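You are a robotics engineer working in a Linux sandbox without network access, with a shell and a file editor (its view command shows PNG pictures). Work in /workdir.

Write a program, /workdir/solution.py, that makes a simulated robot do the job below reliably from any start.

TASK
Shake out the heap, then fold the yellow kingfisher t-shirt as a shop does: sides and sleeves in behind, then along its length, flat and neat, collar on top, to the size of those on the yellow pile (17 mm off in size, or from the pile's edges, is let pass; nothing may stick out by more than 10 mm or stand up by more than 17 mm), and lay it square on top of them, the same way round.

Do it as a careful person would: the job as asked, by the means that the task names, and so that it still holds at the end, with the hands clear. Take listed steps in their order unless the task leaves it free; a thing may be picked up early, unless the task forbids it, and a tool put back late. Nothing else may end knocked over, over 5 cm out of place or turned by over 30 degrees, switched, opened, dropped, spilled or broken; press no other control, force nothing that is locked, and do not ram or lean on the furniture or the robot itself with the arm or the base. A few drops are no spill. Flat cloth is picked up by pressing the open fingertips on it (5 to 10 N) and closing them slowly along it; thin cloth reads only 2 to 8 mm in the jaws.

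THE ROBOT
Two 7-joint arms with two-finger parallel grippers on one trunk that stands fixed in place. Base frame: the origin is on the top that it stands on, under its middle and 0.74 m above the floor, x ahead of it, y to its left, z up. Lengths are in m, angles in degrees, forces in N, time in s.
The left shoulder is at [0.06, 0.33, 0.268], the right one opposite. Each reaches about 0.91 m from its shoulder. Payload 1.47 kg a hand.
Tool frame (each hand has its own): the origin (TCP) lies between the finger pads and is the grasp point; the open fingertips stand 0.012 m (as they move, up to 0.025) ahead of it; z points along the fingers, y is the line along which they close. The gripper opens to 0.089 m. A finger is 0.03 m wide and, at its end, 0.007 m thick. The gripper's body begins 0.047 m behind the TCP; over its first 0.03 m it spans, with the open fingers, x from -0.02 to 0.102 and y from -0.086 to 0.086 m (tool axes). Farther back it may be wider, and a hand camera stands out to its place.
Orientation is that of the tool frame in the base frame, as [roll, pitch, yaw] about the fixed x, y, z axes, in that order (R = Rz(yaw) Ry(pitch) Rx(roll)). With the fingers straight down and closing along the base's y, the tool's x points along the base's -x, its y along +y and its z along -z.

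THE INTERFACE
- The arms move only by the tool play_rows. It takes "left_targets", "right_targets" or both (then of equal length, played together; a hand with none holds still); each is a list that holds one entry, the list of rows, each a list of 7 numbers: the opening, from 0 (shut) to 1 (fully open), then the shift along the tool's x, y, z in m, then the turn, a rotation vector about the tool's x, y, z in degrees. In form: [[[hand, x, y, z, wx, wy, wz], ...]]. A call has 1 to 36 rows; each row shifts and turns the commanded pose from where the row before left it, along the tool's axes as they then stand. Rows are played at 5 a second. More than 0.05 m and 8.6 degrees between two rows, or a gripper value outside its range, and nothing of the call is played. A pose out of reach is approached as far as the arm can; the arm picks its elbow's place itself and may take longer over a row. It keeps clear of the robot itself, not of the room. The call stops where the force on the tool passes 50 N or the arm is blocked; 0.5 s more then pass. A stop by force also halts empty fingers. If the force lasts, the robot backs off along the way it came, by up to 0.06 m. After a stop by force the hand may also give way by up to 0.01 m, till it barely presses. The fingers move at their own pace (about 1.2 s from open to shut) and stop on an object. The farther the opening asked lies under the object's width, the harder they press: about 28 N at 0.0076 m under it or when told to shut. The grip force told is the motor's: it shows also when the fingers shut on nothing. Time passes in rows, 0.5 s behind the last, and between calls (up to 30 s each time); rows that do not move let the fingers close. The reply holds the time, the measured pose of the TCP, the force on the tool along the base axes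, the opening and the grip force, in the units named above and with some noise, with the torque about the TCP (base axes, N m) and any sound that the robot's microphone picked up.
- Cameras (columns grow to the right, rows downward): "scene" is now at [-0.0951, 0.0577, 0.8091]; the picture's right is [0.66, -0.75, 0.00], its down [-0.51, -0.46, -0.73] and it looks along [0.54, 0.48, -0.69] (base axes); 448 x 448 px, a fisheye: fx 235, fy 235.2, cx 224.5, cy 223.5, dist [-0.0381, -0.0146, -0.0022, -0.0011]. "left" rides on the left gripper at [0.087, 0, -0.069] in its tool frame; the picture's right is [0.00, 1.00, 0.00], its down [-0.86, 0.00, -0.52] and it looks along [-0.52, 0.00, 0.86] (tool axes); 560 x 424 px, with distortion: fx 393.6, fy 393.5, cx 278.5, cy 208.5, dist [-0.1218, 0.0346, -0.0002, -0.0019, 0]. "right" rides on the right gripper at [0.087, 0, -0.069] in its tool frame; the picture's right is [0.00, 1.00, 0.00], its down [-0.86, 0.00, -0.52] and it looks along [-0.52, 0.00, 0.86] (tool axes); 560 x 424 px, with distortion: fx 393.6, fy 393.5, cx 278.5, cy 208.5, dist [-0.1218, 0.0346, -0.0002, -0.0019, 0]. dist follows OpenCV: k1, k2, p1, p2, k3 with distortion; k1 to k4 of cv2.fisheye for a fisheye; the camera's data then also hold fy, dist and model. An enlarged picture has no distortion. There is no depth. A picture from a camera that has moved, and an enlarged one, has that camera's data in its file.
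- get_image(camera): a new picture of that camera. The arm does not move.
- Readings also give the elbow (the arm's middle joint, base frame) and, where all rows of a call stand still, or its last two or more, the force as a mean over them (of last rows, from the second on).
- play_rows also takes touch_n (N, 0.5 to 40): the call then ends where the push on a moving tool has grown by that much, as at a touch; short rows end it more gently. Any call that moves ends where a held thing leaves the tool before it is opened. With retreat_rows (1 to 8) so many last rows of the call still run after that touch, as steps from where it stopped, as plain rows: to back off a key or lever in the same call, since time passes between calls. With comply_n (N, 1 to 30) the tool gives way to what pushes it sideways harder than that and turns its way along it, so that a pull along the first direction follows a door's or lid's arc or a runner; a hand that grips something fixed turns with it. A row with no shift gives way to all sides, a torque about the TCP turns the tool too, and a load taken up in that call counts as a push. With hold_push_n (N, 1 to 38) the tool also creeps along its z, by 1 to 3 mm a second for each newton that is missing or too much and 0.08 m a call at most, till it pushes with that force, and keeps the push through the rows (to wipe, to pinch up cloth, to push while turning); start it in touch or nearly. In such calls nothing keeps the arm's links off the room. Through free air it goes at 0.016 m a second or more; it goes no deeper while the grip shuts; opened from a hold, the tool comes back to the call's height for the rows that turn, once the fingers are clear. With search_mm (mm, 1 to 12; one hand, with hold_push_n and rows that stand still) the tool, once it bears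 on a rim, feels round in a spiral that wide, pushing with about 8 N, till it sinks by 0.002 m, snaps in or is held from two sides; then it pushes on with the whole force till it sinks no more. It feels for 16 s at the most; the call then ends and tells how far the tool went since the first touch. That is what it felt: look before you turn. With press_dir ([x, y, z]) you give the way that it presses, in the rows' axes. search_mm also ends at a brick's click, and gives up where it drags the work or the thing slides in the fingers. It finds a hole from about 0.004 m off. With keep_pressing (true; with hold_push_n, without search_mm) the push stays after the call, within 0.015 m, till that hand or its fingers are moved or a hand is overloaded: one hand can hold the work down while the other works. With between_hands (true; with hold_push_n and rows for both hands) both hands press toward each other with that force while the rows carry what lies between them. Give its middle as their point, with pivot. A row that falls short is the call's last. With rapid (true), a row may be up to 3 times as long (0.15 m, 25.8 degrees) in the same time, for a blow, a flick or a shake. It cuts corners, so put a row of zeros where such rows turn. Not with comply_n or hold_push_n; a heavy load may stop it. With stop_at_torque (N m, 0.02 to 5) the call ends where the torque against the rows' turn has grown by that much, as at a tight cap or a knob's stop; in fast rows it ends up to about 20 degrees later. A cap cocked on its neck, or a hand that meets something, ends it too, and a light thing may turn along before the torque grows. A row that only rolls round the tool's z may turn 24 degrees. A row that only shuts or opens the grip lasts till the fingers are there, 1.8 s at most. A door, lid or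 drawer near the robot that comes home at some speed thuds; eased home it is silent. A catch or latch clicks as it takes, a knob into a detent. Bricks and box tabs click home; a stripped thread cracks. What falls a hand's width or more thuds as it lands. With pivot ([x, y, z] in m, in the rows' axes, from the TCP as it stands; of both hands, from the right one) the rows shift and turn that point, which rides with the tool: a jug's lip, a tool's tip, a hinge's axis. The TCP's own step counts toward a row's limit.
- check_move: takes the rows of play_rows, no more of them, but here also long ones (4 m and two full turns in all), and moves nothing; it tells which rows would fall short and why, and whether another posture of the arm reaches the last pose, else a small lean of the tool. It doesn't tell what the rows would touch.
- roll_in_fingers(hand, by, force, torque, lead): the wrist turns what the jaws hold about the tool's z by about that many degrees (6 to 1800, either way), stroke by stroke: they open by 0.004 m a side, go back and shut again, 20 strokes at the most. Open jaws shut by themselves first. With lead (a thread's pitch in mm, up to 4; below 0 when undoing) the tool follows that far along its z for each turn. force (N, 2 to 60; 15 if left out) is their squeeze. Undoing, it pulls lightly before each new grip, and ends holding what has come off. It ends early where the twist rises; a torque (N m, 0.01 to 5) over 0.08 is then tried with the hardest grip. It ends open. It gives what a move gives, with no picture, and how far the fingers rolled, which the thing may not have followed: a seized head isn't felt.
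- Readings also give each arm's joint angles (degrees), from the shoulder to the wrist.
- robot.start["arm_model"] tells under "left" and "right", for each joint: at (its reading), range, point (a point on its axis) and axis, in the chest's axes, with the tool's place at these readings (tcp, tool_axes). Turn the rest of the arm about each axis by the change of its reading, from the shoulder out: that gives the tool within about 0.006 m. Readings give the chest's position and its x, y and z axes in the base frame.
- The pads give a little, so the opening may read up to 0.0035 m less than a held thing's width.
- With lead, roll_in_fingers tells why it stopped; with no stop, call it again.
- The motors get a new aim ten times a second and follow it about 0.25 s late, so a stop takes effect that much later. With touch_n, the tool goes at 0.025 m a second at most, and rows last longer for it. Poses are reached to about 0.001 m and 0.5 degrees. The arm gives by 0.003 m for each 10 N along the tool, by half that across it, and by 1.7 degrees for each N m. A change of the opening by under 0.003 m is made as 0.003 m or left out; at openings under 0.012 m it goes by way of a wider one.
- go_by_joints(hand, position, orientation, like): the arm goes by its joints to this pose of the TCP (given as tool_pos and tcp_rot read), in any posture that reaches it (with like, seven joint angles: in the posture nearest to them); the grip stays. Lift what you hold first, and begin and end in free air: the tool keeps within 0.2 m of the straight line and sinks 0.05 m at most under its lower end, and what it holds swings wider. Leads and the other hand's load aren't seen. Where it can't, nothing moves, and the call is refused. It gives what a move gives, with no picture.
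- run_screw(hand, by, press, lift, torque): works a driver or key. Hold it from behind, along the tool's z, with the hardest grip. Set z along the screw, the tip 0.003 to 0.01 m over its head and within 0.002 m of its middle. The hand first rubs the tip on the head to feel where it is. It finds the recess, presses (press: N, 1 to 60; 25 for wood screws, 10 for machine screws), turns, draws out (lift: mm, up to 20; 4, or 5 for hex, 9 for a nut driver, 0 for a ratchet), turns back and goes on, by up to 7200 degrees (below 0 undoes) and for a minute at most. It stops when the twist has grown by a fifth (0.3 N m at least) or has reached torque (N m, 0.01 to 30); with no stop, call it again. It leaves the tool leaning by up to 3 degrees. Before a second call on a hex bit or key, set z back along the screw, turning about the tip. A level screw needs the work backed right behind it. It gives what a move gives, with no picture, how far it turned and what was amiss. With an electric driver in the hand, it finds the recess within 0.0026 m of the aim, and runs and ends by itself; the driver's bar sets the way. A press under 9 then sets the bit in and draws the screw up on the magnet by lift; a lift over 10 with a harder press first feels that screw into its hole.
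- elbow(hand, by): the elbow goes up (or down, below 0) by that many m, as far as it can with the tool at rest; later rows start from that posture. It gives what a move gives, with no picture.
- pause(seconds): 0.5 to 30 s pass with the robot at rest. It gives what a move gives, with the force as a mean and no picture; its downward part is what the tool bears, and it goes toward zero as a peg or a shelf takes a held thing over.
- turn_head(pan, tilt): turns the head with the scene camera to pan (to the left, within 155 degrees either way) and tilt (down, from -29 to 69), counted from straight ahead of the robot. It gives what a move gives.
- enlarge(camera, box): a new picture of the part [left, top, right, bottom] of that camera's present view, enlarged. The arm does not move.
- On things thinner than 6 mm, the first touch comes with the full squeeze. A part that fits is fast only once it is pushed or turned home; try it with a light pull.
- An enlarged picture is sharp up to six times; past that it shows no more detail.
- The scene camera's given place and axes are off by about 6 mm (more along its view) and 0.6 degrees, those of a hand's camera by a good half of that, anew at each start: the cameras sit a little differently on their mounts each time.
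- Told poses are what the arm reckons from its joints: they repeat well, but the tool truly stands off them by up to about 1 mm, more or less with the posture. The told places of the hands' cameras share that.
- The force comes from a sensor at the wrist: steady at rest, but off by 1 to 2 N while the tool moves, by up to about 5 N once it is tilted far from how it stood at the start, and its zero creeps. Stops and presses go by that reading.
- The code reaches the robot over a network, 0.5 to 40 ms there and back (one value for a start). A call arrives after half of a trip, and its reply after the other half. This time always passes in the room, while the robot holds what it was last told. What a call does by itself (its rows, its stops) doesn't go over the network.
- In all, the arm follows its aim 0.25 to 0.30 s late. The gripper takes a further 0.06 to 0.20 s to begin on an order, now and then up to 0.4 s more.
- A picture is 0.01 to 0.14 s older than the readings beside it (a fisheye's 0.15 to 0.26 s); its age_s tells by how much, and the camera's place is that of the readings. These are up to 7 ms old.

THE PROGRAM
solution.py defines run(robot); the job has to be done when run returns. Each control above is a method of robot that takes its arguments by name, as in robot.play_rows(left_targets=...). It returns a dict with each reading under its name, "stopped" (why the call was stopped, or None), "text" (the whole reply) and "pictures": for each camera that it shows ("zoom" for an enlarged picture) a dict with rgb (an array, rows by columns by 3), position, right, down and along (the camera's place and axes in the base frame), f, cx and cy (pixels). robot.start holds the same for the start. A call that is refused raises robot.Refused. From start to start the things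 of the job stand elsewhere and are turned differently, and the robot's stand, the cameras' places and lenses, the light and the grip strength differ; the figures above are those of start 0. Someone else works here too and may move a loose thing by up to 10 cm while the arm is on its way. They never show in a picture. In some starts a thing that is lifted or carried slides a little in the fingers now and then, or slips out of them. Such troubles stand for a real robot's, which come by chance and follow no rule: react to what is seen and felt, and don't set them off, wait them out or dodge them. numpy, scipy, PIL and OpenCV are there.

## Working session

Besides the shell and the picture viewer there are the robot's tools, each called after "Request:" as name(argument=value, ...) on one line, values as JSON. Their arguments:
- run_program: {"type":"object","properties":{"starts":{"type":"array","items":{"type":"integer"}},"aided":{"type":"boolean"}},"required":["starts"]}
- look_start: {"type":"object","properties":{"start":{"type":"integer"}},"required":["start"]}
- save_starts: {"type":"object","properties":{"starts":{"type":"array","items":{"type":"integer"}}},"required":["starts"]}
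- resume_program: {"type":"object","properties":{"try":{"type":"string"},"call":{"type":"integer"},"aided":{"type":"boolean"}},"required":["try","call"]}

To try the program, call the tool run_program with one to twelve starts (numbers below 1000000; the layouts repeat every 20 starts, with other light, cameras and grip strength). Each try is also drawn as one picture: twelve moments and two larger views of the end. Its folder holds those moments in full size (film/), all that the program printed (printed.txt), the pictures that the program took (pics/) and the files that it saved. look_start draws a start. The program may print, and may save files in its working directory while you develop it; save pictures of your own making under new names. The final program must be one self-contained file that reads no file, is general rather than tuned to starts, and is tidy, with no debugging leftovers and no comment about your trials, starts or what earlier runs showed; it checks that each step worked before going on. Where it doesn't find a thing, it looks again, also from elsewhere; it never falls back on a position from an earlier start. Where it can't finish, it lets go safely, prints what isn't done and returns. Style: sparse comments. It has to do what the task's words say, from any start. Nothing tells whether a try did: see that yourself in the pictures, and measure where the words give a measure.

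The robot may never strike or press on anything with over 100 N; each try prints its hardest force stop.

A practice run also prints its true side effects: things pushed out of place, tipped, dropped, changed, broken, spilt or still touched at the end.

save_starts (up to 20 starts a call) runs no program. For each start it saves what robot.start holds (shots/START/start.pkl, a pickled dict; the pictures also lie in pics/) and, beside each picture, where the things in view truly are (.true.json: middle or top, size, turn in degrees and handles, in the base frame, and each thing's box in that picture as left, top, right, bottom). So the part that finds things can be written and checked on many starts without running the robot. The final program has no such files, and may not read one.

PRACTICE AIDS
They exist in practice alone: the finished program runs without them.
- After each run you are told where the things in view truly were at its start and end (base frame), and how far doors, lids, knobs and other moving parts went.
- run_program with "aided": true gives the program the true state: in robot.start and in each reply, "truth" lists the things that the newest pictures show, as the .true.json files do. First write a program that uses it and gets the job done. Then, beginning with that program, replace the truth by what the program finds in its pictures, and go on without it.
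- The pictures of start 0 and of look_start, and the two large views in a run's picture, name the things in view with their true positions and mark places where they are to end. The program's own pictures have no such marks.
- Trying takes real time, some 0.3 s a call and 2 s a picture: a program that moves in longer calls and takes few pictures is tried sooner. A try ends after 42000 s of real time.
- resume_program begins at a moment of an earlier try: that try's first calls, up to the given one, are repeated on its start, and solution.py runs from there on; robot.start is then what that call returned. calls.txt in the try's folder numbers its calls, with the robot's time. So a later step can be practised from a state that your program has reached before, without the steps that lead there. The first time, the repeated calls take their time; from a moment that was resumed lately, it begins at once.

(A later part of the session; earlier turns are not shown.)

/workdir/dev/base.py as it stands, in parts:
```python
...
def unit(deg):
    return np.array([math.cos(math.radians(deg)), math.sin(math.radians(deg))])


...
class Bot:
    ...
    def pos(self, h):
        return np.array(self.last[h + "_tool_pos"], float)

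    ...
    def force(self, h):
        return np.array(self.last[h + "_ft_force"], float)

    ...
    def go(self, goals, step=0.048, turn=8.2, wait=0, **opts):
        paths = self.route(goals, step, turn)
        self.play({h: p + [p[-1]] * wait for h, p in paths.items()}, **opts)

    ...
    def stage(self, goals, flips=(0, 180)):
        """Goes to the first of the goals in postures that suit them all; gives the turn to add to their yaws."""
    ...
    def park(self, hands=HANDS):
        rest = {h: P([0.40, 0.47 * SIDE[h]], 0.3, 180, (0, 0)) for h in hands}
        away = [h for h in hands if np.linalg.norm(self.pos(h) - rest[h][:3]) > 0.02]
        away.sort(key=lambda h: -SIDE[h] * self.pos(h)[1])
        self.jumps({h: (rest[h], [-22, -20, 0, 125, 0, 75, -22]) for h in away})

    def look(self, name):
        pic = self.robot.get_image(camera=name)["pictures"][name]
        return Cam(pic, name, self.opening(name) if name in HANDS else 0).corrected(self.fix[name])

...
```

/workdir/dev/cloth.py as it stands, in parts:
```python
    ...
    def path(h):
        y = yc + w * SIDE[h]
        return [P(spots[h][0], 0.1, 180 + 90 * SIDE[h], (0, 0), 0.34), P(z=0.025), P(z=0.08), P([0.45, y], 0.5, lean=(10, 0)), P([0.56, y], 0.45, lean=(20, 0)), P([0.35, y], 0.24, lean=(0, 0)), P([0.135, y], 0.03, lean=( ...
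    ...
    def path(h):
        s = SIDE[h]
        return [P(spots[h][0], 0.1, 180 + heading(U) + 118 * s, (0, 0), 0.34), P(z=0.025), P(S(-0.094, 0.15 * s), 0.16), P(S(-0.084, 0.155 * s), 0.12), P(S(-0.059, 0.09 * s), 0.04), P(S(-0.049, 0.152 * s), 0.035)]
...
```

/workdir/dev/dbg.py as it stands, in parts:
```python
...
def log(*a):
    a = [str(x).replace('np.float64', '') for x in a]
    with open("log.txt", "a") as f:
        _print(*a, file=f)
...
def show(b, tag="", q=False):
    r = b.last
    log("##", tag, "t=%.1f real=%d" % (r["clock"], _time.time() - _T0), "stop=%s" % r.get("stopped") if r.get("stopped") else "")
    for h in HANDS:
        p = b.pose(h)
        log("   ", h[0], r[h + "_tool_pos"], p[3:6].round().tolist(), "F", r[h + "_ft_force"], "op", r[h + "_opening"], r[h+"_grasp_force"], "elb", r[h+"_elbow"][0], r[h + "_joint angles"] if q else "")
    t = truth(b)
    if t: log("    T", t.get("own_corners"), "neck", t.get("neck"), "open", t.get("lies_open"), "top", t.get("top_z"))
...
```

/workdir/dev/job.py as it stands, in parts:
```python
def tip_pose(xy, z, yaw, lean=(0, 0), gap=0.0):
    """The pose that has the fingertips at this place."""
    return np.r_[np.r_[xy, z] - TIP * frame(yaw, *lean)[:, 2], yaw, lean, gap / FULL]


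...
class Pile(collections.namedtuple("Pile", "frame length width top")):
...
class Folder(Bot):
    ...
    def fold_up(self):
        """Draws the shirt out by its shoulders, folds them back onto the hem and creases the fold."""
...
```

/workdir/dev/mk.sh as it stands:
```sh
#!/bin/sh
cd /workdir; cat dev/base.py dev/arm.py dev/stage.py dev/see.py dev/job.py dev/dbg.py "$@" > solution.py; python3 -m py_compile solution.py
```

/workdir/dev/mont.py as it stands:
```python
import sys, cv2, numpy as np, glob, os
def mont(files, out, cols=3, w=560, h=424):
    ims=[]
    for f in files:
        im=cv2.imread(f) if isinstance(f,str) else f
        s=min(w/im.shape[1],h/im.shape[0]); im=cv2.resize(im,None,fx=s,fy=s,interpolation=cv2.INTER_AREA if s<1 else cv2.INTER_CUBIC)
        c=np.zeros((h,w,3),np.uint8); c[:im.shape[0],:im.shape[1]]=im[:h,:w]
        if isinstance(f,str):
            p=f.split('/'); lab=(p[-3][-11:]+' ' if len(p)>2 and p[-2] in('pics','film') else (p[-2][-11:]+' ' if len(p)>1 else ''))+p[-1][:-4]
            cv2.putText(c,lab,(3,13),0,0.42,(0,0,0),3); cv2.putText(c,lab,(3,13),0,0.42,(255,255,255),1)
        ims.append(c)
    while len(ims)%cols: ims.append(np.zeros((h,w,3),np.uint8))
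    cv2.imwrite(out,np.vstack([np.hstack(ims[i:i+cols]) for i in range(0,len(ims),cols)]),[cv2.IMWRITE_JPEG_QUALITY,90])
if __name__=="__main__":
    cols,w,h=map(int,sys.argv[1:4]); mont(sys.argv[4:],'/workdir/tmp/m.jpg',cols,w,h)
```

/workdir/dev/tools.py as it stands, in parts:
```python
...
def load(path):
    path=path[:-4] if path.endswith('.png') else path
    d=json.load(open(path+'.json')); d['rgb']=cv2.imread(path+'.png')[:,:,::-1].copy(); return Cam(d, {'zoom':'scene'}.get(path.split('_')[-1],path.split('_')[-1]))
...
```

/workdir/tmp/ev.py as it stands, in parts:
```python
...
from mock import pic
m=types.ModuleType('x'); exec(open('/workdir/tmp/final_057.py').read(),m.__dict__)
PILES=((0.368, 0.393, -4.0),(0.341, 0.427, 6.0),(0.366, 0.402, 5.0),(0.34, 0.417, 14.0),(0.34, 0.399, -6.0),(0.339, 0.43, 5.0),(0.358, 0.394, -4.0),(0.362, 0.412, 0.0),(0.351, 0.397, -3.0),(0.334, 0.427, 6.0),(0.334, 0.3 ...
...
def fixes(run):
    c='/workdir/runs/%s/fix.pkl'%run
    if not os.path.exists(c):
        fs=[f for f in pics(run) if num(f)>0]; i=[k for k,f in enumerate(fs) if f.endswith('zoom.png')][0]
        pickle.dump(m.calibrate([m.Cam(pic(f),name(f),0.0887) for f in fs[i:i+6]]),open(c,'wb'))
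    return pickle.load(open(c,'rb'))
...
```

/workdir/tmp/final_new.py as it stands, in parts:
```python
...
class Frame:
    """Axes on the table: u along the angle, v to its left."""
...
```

```bash
cd /workdir && cat > tmp/mk26.py <<'EOF'
import sys,pickle,os
sys.path.insert(0,'/workdir/tmp')
from ev import PILES
run,late=sys.argv[1],int(sys.argv[2])
fix={k:v.round(6).tolist() for k,v in pickle.load(open('/workdir/runs/%s/fix.pkl'%run,'rb')).items()}
open('/workdir/dev/e26.py','w').write('''
FIX, PILE, LATE = %r, %r, %r
class Done(Exception): pass
class Probe(Folder):
    def play(self, paths, **opts):
        p0 = next(iter(paths.values()))
        if len(p0) == 9 and p0[0][6] > 0.3 and p0[-1][6] == 0 and LATE:
            new = {}
            for h, p in paths.items():
                p = np.array(list(p) + [p[-1]] * LATE); p[:, 6] = np.r_[[p[0, 6]] * LATE, p[:9, 6]]; new[h] = list(p)
            paths = new
        try: super().play(paths, **opts)
        finally:
            show(self, "call of %%d rows" %% len(p0))
            if self.pos("left")[2] < 0.04: self.look("left"); self.look("right")
    def carry(self, *a, **k):
        super().carry(*a, **k); raise Done()
def run(robot):
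    job = Probe(robot)
    job.head = job.look("scene")
    job.fix = {k: np.array(v) for k, v in FIX.items()}
    job.pile = Pile(Frame(PILE[:2], PILE[2]), 0.22, 0.181, 0.046)
    log("VARIANT", LATE)
    try: job.fold_up()
    except (Upset, Done) as why: log("END", repr(why))
''' % (fix,PILES[int(run.split('start')[1])%20],late))
os.system('/workdir/dev/mk.sh dev/e26.py')
EOF
python3 tmp/mk26.py 062_start1213 2
```

```text
(no output)
```

Request:
resume_program(try="062_start1213", call=136, aided=true)

```text
start 1213: the program ran to its end; ended at 281 s after 22 calls; force stops 0; side effects: ts tee is still touched; picture: runs/068_start1213/film.png
truly, at the start (base frame, m): yellow kingfisher t-shirt middle [0.299, 0.087, 0.032], its own corners (two of the hem, then the upper outer ends) [[0.295, 0.166, 0.001], [0.304, 0.094, 0.001], [0.201, 0.038, 0.001], [0.376, 0.142, 0.001]], the middle of its top edge [0.277, 0.003, 0.005], 20% lying open; folded yellow t-shirt middle [0.338, 0.424, 0.043], turned 94.0 degrees; folded yellow t-shirt middle [0.326, 0.418, 0.022], turned 91.0 degrees; shirt ware board middle [0.333, 0.419, 0.006], turned 93.0 degrees
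truly, at the end (base frame, m): yellow kingfisher t-shirt middle [0.497, -0.03, 0.008], its own corners (two of the hem, then the upper outer ends) [[0.283, -0.041, 0.012], [0.276, -0.005, 0.011], [0.601, -0.098, 0.011], [0.61, 0.032, 0.004]], the middle of its top edge [0.675, -0.027, 0.046], 48% lying open
```

```bash
cd /workdir && python3 tmp/mk26.py 062_start1213 0
```

```text
(no output)
```

Request:
resume_program(try="062_start1213", call=136, aided=true)

```text
start 1213: the program ran to its end; ended at 276 s after 22 calls; force stops 0; side effects: ts tee is still touched; picture: runs/069_start1213/film.png
truly, at the start (base frame, m): yellow kingfisher t-shirt middle [0.299, 0.087, 0.032], its own corners (two of the hem, then the upper outer ends) [[0.295, 0.166, 0.001], [0.304, 0.094, 0.001], [0.201, 0.038, 0.001], [0.376, 0.142, 0.001]], the middle of its top edge [0.277, 0.003, 0.005], 20% lying open; folded yellow t-shirt middle [0.338, 0.424, 0.043], turned 94.0 degrees; folded yellow t-shirt middle [0.326, 0.418, 0.022], turned 91.0 degrees; shirt ware board middle [0.333, 0.419, 0.006], turned 93.0 degrees
truly, at the end (base frame, m): yellow kingfisher t-shirt middle [0.489, -0.047, 0.008], its own corners (two of the hem, then the upper outer ends) [[0.277, -0.075, 0.012], [0.267, -0.04, 0.011], [0.599, -0.104, 0.018], [0.598, 0.024, -0.005]], the middle of its top edge [0.662, -0.028, 0.039], 48% lying open
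```

```bash
cd /workdir && cp tmp/final_062.py solution.py; for d in runs/06[89]_*; do grep -E -A2 "VARIANT|^## call|END" $d/log.txt | grep -v "^--" | cut -c1-220 ; done
```

```text
VARIANT 2
wood scene 0.102
## survey t=258.3 real=871 
## call of 3 rows t=267.4 real=878 
    l [0.5339, 0.0401, 0.0606] [268.0, -4.0, -0.0] F [-0.1, 0.3, 0.1] op 0.0403 0.1 elb 0.274 
    r [0.5266, -0.0894, 0.061] [88.0, -4.0, 0.0] F [-0.2, 0.0, 0.0] op 0.0396 0.0 elb 0.2571 
## call of 4 rows t=268.9 real=886 
    l [0.5338, 0.04, 0.0257] [268.0, -4.0, -0.0] F [-0.2, 0.3, 0.9] op 0.0403 0.3 elb 0.2881 
    r [0.528, -0.0899, 0.0269] [88.0, -4.0, 0.0] F [-0.5, 0.2, 3.0] op 0.0396 0.7 elb 0.2729 
## call of 9 rows t=276.5 real=966 
    l [0.5158, 0.0398, 0.0259] [268.0, -10.0, 0.0] F [-1.4, 0.6, 8.0] op 0.0032 13.2 elb 0.2921 
    r [0.5114, -0.0881, 0.0278] [88.0, -10.0, 0.0] F [-1.8, 0.1, 8.9] op 0.0043 9.2 elb 0.2781 
## call of 3 rows t=277.8 real=981 
    l [0.5158, 0.0399, 0.0259] [268.0, -10.0, 0.0] F [-1.4, 0.6, 8.1] op 0.0029 13.5 elb 0.2921 
    r [0.5113, -0.0882, 0.0279] [88.0, -10.0, 0.0] F [-1.3, 0.8, 7.6] op 0.004 8.4 elb 0.2781 
## call of 3 rows t=279.0 real=997 
    l [0.5158, 0.0399, 0.0259] [268.0, -10.0, 0.0] F [-1.6, 0.4, 8.2] op 0.0032 13.0 elb 0.2921 
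    r [0.5111, -0.0882, 0.0283] [88.0, -10.0, 0.0] F [-0.7, 0.5, 5.9] op 0.004 8.8 elb 0.2771 
## call of 5 rows t=281.4 real=1019 
    l [0.675, 0.0374, 0.065] [268.0, 0.0, 0.0] F [-0.1, 0.1, 0.1] op 0.0025 11.5 elb 0.327 
    r [0.6697, -0.0954, 0.0646] [88.0, -0.0, -0.0] F [-0.5, 0.2, -0.3] op 0.0032 5.5 elb 0.319 
END Done()
VARIANT 0
wood scene 0.103
## survey t=258.3 real=3 
## call of 3 rows t=267.3 real=9 
    l [0.5332, 0.0397, 0.0606] [268.0, -4.0, 0.0] F [-0.1, 0.5, 0.2] op 0.0403 0.0 elb 0.276 
    r [0.5268, -0.09, 0.0606] [89.0, -4.0, -0.0] F [-0.4, 0.1, 0.1] op 0.0403 0.0 elb 0.2581 
## call of 4 rows t=268.8 real=16 
    l [0.5333, 0.0411, 0.0258] [268.0, -4.0, 0.0] F [0.1, 0.7, 1.0] op 0.0403 0.1 elb 0.2869 
    r [0.5277, -0.0893, 0.0266] [88.0, -4.0, 0.0] F [-0.6, 0.2, 3.2] op 0.0407 0.8 elb 0.2729 
## call of 9 rows t=271.8 real=51 
    l [0.5397, 0.0413, 0.0262] [268.0, -6.0, -1.0] F [43.6, -11.3, -7.5] op 0.0155 26.2 elb 0.294 
    r [0.5134, -0.0875, 0.028] [88.0, -10.0, 0.0] F [1.2, 0.6, 7.8] op 0.0043 8.3 elb 0.2769 
## call of 3 rows t=273.0 real=67 
    l [0.5397, 0.0414, 0.0262] [268.0, -6.0, -1.0] F [43.7, -11.2, -7.5] op 0.0151 26.7 elb 0.294 
    r [0.5132, -0.0874, 0.0281] [88.0, -10.0, 0.0] F [1.3, 0.3, 6.9] op 0.0043 8.2 elb 0.2759 
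## call of 3 rows t=274.2 real=87 
    l [0.5397, 0.0414, 0.0262] [268.0, -6.0, -1.0] F [43.6, -10.9, -7.5] op 0.0151 26.7 elb 0.294 
    r [0.5126, -0.0877, 0.0285] [88.0, -10.0, 0.0] F [1.1, 0.5, 5.6] op 0.004 8.2 elb 0.276 
## call of 5 rows t=276.0 real=116 
    l [0.6542, 0.0348, 0.051] [268.0, -4.0, 2.0] F [-0.2, 0.2, 0.1] op 0.0025 27.7 elb 0.328 
    r [0.6701, -0.0947, 0.0643] [88.0, -0.0, 0.0] F [-0.3, 0.6, -0.2] op 0.0036 5.2 elb 0.319 
END Stopped('a move ended early (it fell short)')
```

```bash
cd /workdir && cat > dev/e27.py <<'EOF'

def run(robot):
    job = Folder(robot)
    job.park()
    for h, y, yaw in (("left", 0.02, 268), ("right", -0.09, 88)):
        n = unit(180)
        def pose(outer, up, tilt=5):
            return tip_pose((outer - 0.02, y), up + 0.027 * math.radians(tilt), yaw, n * tilt, 0.04)
        yaw += job.stage({h: [pose(0.55, 0.12), pose(0.55, 0)]})[h]
        job.go({h: pose(0.52, 0.02)}); rest = job.force(h)
        fs = []
        for up in (0.002, 0.001, 0, -0.001, -0.002, -0.003):
            job.go({h: pose(0.52, up)}); fs.append((up, round(job.force(h)[2] - rest[2], 1)))
        log(h, "on table", fs)
        job.go({h: pose(0.52, 0.02)})
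        for up in (0.001, 0, -0.0007, -0.0014, -0.0024):
            job.go({h: [pose(0.552, 0.02), pose(0.552, 0.008), pose(0.552, up)]})
            fs = []
            for x in np.arange(0.549, 0.532, -0.003):
                job.go({h: pose(x, up)}); f = job.force(h) - rest
                fs.append((round(x, 3), round(f[0], 1), round(f[2], 1)))
                if f[0] > 8: break
            log(h, up, fs)
            job.go({h: [pose(0.552, 0.004), pose(0.552, 0.02)]})
        job.go({h: pose(0.552, 0.15)}); job.park()
EOF
dev/mk.sh dev/e27.py
```

```text
(no output)
```

Request:
run_program(starts=[1213,1212,1206], aided=true)

```text
start 1213: the program ran to its end; ended at 95 s after 97 calls; force stops 0; side effects: none; picture: runs/070_start1213/film.png
truly, at the start (base frame, m): yellow kingfisher t-shirt middle [0.299, 0.087, 0.032], its own corners (two of the hem, then the upper outer ends) [[0.295, 0.166, 0.001], [0.304, 0.094, 0.001], [0.201, 0.038, 0.001], [0.376, 0.142, 0.001]], the middle of its top edge [0.277, 0.003, 0.005], 20% lying open; folded yellow t-shirt middle [0.338, 0.424, 0.043], turned 94.0 degrees; folded yellow t-shirt middle [0.326, 0.418, 0.022], turned 91.0 degrees; shirt ware board middle [0.333, 0.419, 0.006], turned 93.0 degrees
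truly, at the end (base frame, m): yellow kingfisher t-shirt middle [0.299, 0.087, 0.032], its own corners (two of the hem, then the upper outer ends) [[0.295, 0.166, 0.001], [0.304, 0.094, 0.001], [0.201, 0.038, 0.001], [0.376, 0.142, 0.001]], the middle of its top edge [0.277, 0.003, 0.005], 20% lying open; folded yellow t-shirt middle [0.338, 0.424, 0.043], turned 94.0 degrees; folded yellow t-shirt middle [0.326, 0.418, 0.022], turned 91.0 degrees; shirt ware board middle [0.333, 0.419, 0.006], turned 93.0 degrees

start 1212: the program ran to its end; ended at 102 s after 98 calls; force stops 0; side effects: none; picture: runs/070_start1212/film.png
truly, at the start (base frame, m): yellow kingfisher t-shirt middle [0.299, 0.087, 0.032], its own corners (two of the hem, then the upper outer ends) [[0.295, 0.166, 0.001], [0.304, 0.094, 0.001], [0.201, 0.038, 0.001], [0.376, 0.142, 0.001]], the middle of its top edge [0.277, 0.003, 0.005], 20% lying open; folded yellow t-shirt middle [0.358, 0.388, 0.043], turned 88.0 degrees; folded yellow t-shirt middle [0.348, 0.387, 0.022], turned 85.0 degrees; shirt ware board middle [0.353, 0.384, 0.006], turned 87.0 degrees
truly, at the end (base frame, m): yellow kingfisher t-shirt middle [0.299, 0.087, 0.032], its own corners (two of the hem, then the upper outer ends) [[0.295, 0.166, 0.001], [0.304, 0.094, 0.001], [0.201, 0.038, 0.001], [0.376, 0.142, 0.001]], the middle of its top edge [0.277, 0.003, 0.005], 20% lying open; folded yellow t-shirt middle [0.358, 0.388, 0.043], turned 88.0 degrees; folded yellow t-shirt middle [0.348, 0.387, 0.022], turned 85.0 degrees; shirt ware board middle [0.353, 0.384, 0.006], turned 87.0 degrees

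start 1206: the program ran to its end; ended at 97 s after 98 calls; force stops 0; side effects: none; picture: runs/070_start1206/film.png
truly, at the start (base frame, m): yellow kingfisher t-shirt middle [0.281, 0.093, 0.032], its own corners (two of the hem, then the upper outer ends) [[0.285, 0.014, 0.001], [0.276, 0.086, 0.001], [0.379, 0.142, 0.001], [0.204, 0.038, 0.001]], the middle of its top edge [0.303, 0.177, 0.005], 21% lying open; folded yellow t-shirt middle [0.358, 0.394, 0.043], turned 86.0 degrees; folded yellow t-shirt middle [0.348, 0.394, 0.022], turned 84.0 degrees; shirt ware board middle [0.352, 0.39, 0.006], turned 85.0 degrees
truly, at the end (base frame, m): yellow kingfisher t-shirt middle [0.281, 0.093, 0.032], its own corners (two of the hem, then the upper outer ends) [[0.285, 0.014, 0.001], [0.276, 0.086, 0.001], [0.379, 0.142, 0.001], [0.204, 0.038, 0.001]], the middle of its top edge [0.303, 0.177, 0.005], 21% lying open; folded yellow t-shirt middle [0.358, 0.394, 0.043], turned 86.0 degrees; folded yellow t-shirt middle [0.348, 0.394, 0.022], turned 84.0 degrees; shirt ware board middle [0.352, 0.39, 0.006], turned 85.0 degrees
```

```bash
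cd /workdir && cp tmp/final_062.py solution.py; for d in runs/070_*; do echo $d; cat $d/log.txt | tr -d '()' ; done; sed -n 160,305p solution.py
```

```text
runs/070_start1206
stage room 0.076 {'left': [32.0, 26.0, 0.0, 96.0, 3.0, 63.0, -61.0], -180.0}
left on table [0.002, 0.0, 0.001, 0.0, 0, -0.2, -0.001, 0.7, -0.002, 2.6, -0.003, 3.6]
left 0.001 [0.549, -0.1, 0.1, 0.546, 0.1, -0.1, 0.543, 0.1, 0.0, 0.54, -0.1, -0.1, 0.537, 0.0, -0.1, 0.534, 0.0, -0.3]
left 0 [0.549, -0.1, -0.3, 0.546, -0.1, -0.2, 0.543, 0.1, -0.1, 0.54, -0.1, -0.4, 0.537, -0.2, -0.2, 0.534, -0.3, -0.1]
left -0.0007 [0.549, 0.0, -0.2, 0.546, -0.1, 0.1, 0.543, 3.8, -2.4, 0.54, 0.0, 0.3, 0.537, -0.1, 0.2, 0.534, 0.0, -0.2]
left -0.0014 [0.549, -0.6, -0.2, 0.546, -0.3, 0.1, 0.543, 1.0, 1.8, 0.54, 1.3, 2.4, 0.537, 1.7, 2.8, 0.534, 1.5, 2.8]
left -0.0024 [0.549, 1.7, -0.3, 0.546, 2.6, 0.8, 0.543, 11.3, -5.5]
stage room 0.076 {'right': [26.0, 19.0, 0.0, 105.0, 3.0, 60.0, -63.0], 180.0}
right on table [0.002, 0.4, 0.001, 0.3, 0, 0.3, -0.001, 2.2, -0.002, 2.5, -0.003, 4.2]
right 0.001 [0.549, -0.1, 0.3, 0.546, 0.0, 0.3, 0.543, -0.2, 0.2, 0.54, 0.1, 0.3, 0.537, -0.1, 0.2, 0.534, 0.2, 0.3]
right 0 [0.549, 0.1, 0.3, 0.546, -0.1, 0.3, 0.543, 0.2, 0.4, 0.54, -0.2, 0.3, 0.537, -0.1, 0.4, 0.534, 0.0, 0.1]
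right -0.0007 [0.549, -0.1, 0.2, 0.546, 0.2, 0.1, 0.543, 0.0, 0.0, 0.54, 0.1, 0.6, 0.537, 0.2, 0.4, 0.534, 0.1, 0.2]
right -0.0014 [0.549, 0.1, 0.3, 0.546, 0.2, 0.8, 0.543, 1.6, 0.1, 0.54, 0.0, 0.3, 0.537, 0.3, 1.3, 0.534, 1.4, 2.8]
right -0.0024 [0.549, 1.0, 0.1, 0.546, 4.7, -2.0, 0.543, 10.0, -4.9]
runs/070_start1212
stage room 0.076 {'left': [32.0, 26.0, 0.0, 96.0, 3.0, 63.0, -61.0], -180.0}
left on table [0.002, 0.4, 0.001, 0.1, 0, 0.0, -0.001, 0.2, -0.002, 2.5, -0.003, 4.0]
left 0.001 [0.549, -0.2, 0.0, 0.546, -0.3, 0.3, 0.543, -0.3, 0.4, 0.54, 0.0, 0.4, 0.537, 0.0, 0.3, 0.534, -0.1, 0.1]
left 0 [0.549, 0.0, 0.0, 0.546, -0.1, 0.3, 0.543, -0.2, 0.0, 0.54, -0.1, 0.2, 0.537, -0.1, 0.0, 0.534, 0.0, 0.0]
left -0.0007 [0.549, 0.1, 0.0, 0.546, -0.1, 0.1, 0.543, 0.0, 0.3, 0.54, -0.1, 0.4, 0.537, 0.0, 0.9, 0.534, 1.0, 2.2]
left -0.0014 [0.549, -0.4, 3.7, 0.546, 1.2, 0.6, 0.543, 1.1, 2.6, 0.54, 2.0, 3.3, 0.537, 2.0, 3.7, 0.534, 2.2, 4.1]
left -0.0024 [0.549, 0.6, -0.3, 0.546, 2.3, 0.8, 0.543, 8.5, -2.9]
stage room 0.076 {'right': [26.0, 19.0, 0.0, 105.0, 3.0, 60.0, -63.0], 180.0}
right on table [0.002, 0.1, 0.001, 0.0, 0, 0.0, -0.001, -0.4, -0.002, 1.4, -0.003, 3.0]
right 0.001 [0.549, 0.4, -0.3, 0.546, -0.1, -0.3, 0.543, 0.3, -0.1, 0.54, 0.5, 0.0, 0.537, -0.1, -0.2, 0.534, 0.3, -0.2]
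right 0 [0.549, -0.1, -0.4, 0.546, 0.2, -0.2, 0.543, 0.4, -0.3, 0.54, 0.0, -0.2, 0.537, 0.0, -0.3, 0.534, 0.4, -0.4]
right -0.0007 [0.549, 0.7, 0.0, 0.546, 0.2, 0.0, 0.543, 0.4, -0.3, 0.54, 0.3, -0.7, 0.537, 0.2, -0.5, 0.534, 0.2, 0.0]
right -0.0014 [0.549, 0.1, 0.0, 0.546, 3.1, -0.6, 0.543, 8.4, -4.3]
right -0.0024 [0.549, 0.2, 0.0, 0.546, 4.6, -0.9, 0.543, 3.6, 0.6, 0.54, 1.5, 1.8, 0.537, 1.9, 2.3, 0.534, 2.1, 2.4]
runs/070_start1213
stage room 0.076 {'left': [32.0, 26.0, 0.0, 96.0, 3.0, 63.0, -61.0], -180.0}
left on table [0.002, -0.2, 0.001, -0.3, 0, -0.4, -0.001, -0.5, -0.002, 0.0, -0.003, 2.9]
left 0.001 [0.549, 0.1, -0.1, 0.546, 0.2, -0.4, 0.543, -0.3, 0.0, 0.54, 0.1, -0.5, 0.537, 0.1, -0.4, 0.534, -0.4, -0.2]
left 0 [0.549, -0.3, -0.3, 0.546, -0.2, -0.4, 0.543, -0.1, -0.3, 0.54, 0.2, -0.3, 0.537, 0.3, -0.2, 0.534, 0.1, -0.3]
left -0.0007 [0.549, -0.1, -0.5, 0.546, 0.0, 0.1, 0.543, -0.1, -0.6, 0.54, -0.1, -0.3, 0.537, -0.1, -0.3, 0.534, 0.0, -0.4]
left -0.0014 [0.549, 0.0, -0.3, 0.546, 0.1, -0.3, 0.543, 2.9, -1.9, 0.54, 8.4, -4.1]
left -0.0024 [0.549, 0.6, -0.3, 0.546, 4.1, -0.6, 0.543, 10.2, -5.2]
stage room 0.076 {'right': [26.0, 19.0, 0.0, 105.0, 3.0, 60.0, -63.0], 180.0}
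right on table [0.002, 0.3, 0.001, -0.1, 0, 0.1, -0.001, 0.3, -0.002, 1.9, -0.003, 3.9]
right 0.001 [0.549, -0.1, -0.3, 0.546, 0.1, -0.2, 0.543, -0.1, -0.2, 0.54, -0.1, -0.1, 0.537, -0.2, -0.2, 0.534, 0.0, -0.3]
right 0 [0.549, -0.4, 0.1, 0.546, -0.3, -0.5, 0.543, -0.1, -0.4, 0.54, 0.0, -0.1, 0.537, 0.1, -0.3, 0.534, 0.1, -0.2]
right -0.0007 [0.549, 0.1, -0.5, 0.546, 0.1, 0.4, 0.543, 0.1, -0.1, 0.54, 0.1, 0.2, 0.537, 0.2, 0.2, 0.534, 0.0, -0.4]
right -0.0014 [0.549, 0.1, -0.3, 0.546, 3.8, -1.9, 0.543, 7.9, -4.4, 0.54, 14.5, -8.6]
right -0.0024 [0.549, 0.8, -0.3, 0.546, 1.9, 2.7, 0.543, 1.5, 2.1, 0.54, 2.3, 3.4, 0.537, 2.3, 3.9, 0.534, 2.3, 3.7]

    def on_plane(self, px, z=0.0):
        d = self.rays(px)
        return self.pos + d * ((z - self.pos[2]) / d[:, 2])[:, None]


CELL = 0.001
CORNER = np.array([0.0, -0.5])
CELLS = (700, 1200)
GRID = np.stack(np.indices(CELLS), -1) * CELL + CORNER


def plan_view(cam, image, z=0.0):
    """The image as it would look from straight above if all lay at height z, and where it is known."""
    coarse = np.stack(np.indices((CELLS[0] // 10 + 1, CELLS[1] // 10 + 1)), -1) * 10 * CELL + CORNER
    uv = cam.project(np.dstack([coarse, np.full(coarse.shape[:2], z)])).astype(np.float32)
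    at = (np.indices(CELLS) / 10).astype(np.float32)
    uv = np.dstack([ndimage.map_coordinates(uv[..., k], at, order=1) for k in (0, 1)])
    flat, known = (cv2.remap(a.astype(np.float32), uv, None, cv2.INTER_LINEAR) for a in (image, cam.clear))
    return flat, known > 0.99


def table_texture(cam):
    rgb, known = plan_view(cam, cam.rgb)
    soft = cv2.GaussianBlur(rgb, (0, 0), 2) + 4
    tint = soft / soft.sum(2, keepdims=True)
    near = known & (GRID[..., 0] < 0.5)
    yellow = yellowness(soft)
    plain = near & (yellow < np.median(yellow[near]))
    bare = known & (np.linalg.norm(tint - np.median(tint[plain], 0), axis=2) < 0.06)
    grey = np.log(rgb.mean(2) + 8)
    detail = cv2.GaussianBlur(grey, (0, 0), 1.5) - cv2.GaussianBlur(grey, (0, 0), 7)
    return detail * bare, ndimage.minimum_filter(bare, 65)


def matches(a, b, half=24, reach=24):
    """Places where two cameras show the same patch of the table."""
    (da, good_a), (db, good_b) = a, b
    out = []
    for i in range(60, 540, 25):
        for j in range(60, CELLS[1] - 60, 25):
            if not (good_a[i, j] and good_b[i, j]):
                continue
            wide = half + reach
            score = cv2.matchTemplate(db[i - wide:i + wide + 1, j - wide:j + wide + 1],
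                                      da[i - half:i + half + 1, j - half:j + half + 1], cv2.TM_CCOEFF_NORMED)
            k, m = np.unravel_index(np.argmax(score), score.shape)
            if score[k, m] < 0.6 or not (0 < k < 2 * reach and 0 < m < 2 * reach):
                continue
            fine = [0.5 * (s[0] - s[2]) / (s[0] - 2 * s[1] + s[2] - 1e-9) for s in (score[k - 1:k + 2, m], score[k, m - 1:m + 2])]
            out.append([GRID[i, j], GRID[i, j] + (np.array([k, m]) - reach + fine) * CELL])
    return np.array(out).reshape(-1, 2, 2)


def calibrate(cams):
    """Corrections of the camera mounts that make all views of the table agree."""
    names = ("scene", *HANDS)
    textures = [table_texture(c) for c in cams]
    pairs = []
    for i, j in zip(*np.triu_indices(len(cams), 1)):
        found = matches(textures[i], textures[j]) if cams[j].name != "scene" else []
        if len(found):
            pairs.append([(cams[k], np.c_[found[:, n], np.zeros(len(found))] - cams[k].pos) for n, k in enumerate((i, j))])
    spread = np.outer([1, 0.6, 0.6], [0.006] * 3 + [0.01] * 3)

    def landing(cam, rays, fixes):
        true = cam.corrected(fixes[names.index(cam.name)])
        d = rays @ cam.R.T @ true.R
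        return true.pos[:2] - d[:, :2] * (true.pos[2] / d[:, 2:])

    def misfit(x):
        fixes = x.reshape(3, 6) * spread
        return np.concatenate([x] + [(landing(*a, fixes) - landing(*b, fixes)).ravel() / 0.001 for a, b in pairs])

    x = least_squares(misfit, np.zeros(18), loss="soft_l1").x
    fit = least_squares(misfit, x, loss="cauchy")
    return dict(zip(names, fit.x.reshape(3, 6) * spread))


def yellowness(rgb):
    r, g, b = np.moveaxis(np.asarray(rgb, np.float32), -1, 0)
    return (np.minimum(r, g) - b) / (np.maximum(r, g) + 6)


def yellow(cam):
    """Above 0 where the picture shows the shirts' colour, in light, in shade or in glare."""
    r, g, b = np.moveaxis(cv2.GaussianBlur(cam.rgb.astype(np.float32), (0, 0), 0.6), -1, 0)
    depth = g - b - 0.6 * np.abs(r - g)
    purity = depth / (g + 6)
    sure = (purity > 0.42) & (depth > 35)
    usual, tone = (np.percentile(depth[sure], 70), np.median(purity[sure])) if sure.sum() > 200 else (150, 0.55)
    lit = np.minimum(depth / usual - 0.5, np.maximum(purity - tone + 0.22, (g - 200) / 100))
    shaded = np.minimum(purity - np.clip(tone - 0.14, 0.36, 0.46), depth / usual - 0.35)
    glare = np.min([g - 230, g - b - 30, 0.35 * (g - b) - (r - g)], 0) / 100 - (cam.name != "scene")
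    return np.max([lit, shaded, glare], 0)


def blue(cam, tail=False):
    """Where the picture shows the bird's blue, or just the teal of its tail."""
    r, g, b = np.moveaxis(cv2.GaussianBlur(cam.rgb.astype(np.float32), (0, 0), 1), -1, 0)
    if tail:
        return (r < 0.6 * g) & (b > 0.75 * g) & (b < 1.12 * g) & (g > 45)
    return (b > 1.3 * r) & (b > g) & (b > 60)


def share_of(mask, cam, points):
    inside = np.zeros(mask.shape, np.uint8)
    cv2.fillConvexPoly(inside, cv2.convexHull(cam.project(points).round().astype(np.int32)), 1)
    return mask[inside > 0].mean()


def print_share(cam, points, tail=False):
    return share_of(blue(cam, tail), cam, points)


def cloth_share(cam, points):
    return share_of(yellowness(cv2.GaussianBlur(cam.rgb, (0, 0), 1.5)) > 0.4, cam, points)


def blobs(mask, least=0.004):
    """Outlines of the mask's parts in m, the largest first."""
    mask = cv2.morphologyEx(mask.astype(np.uint8), cv2.MORPH_OPEN, np.ones((3, 3), np.uint8))
    mask = cv2.morphologyEx(mask, cv2.MORPH_CLOSE, cv2.getStructuringElement(cv2.MORPH_ELLIPSE, (9, 9)))
    found = cv2.findContours(mask, cv2.RETR_EXTERNAL, cv2.CHAIN_APPROX_NONE)[0]
    found = sorted((c for c in found if cv2.contourArea(c) * CELL**2 > least), key=cv2.contourArea, reverse=True)
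    return [c[:, 0, ::-1] * CELL + CORNER for c in found]


def cells(points):
    return tuple(np.round((points - CORNER) / CELL).astype(int).T)


def filled(outline, grow=0.0):
    mask = np.zeros(CELLS, np.uint8)
    pts = np.round((outline - CORNER) / CELL).astype(np.int32)[:, ::-1].copy()
    cv2.fillPoly(mask, [pts], 1)
    if grow:
        cv2.polylines(mask, [pts], True, int(grow > 0), int(2 * abs(grow) / CELL))
    return mask > 0


def hull(points):
    corners = cv2.convexHull(points.astype(np.float32))[:, 0]
    return np.vstack([np.linspace(a, b, int(np.linalg.norm(b - a) / CELL) + 1, endpoint=False)
                      for a, b in zip(corners, np.roll(corners, -1, 0))])
```

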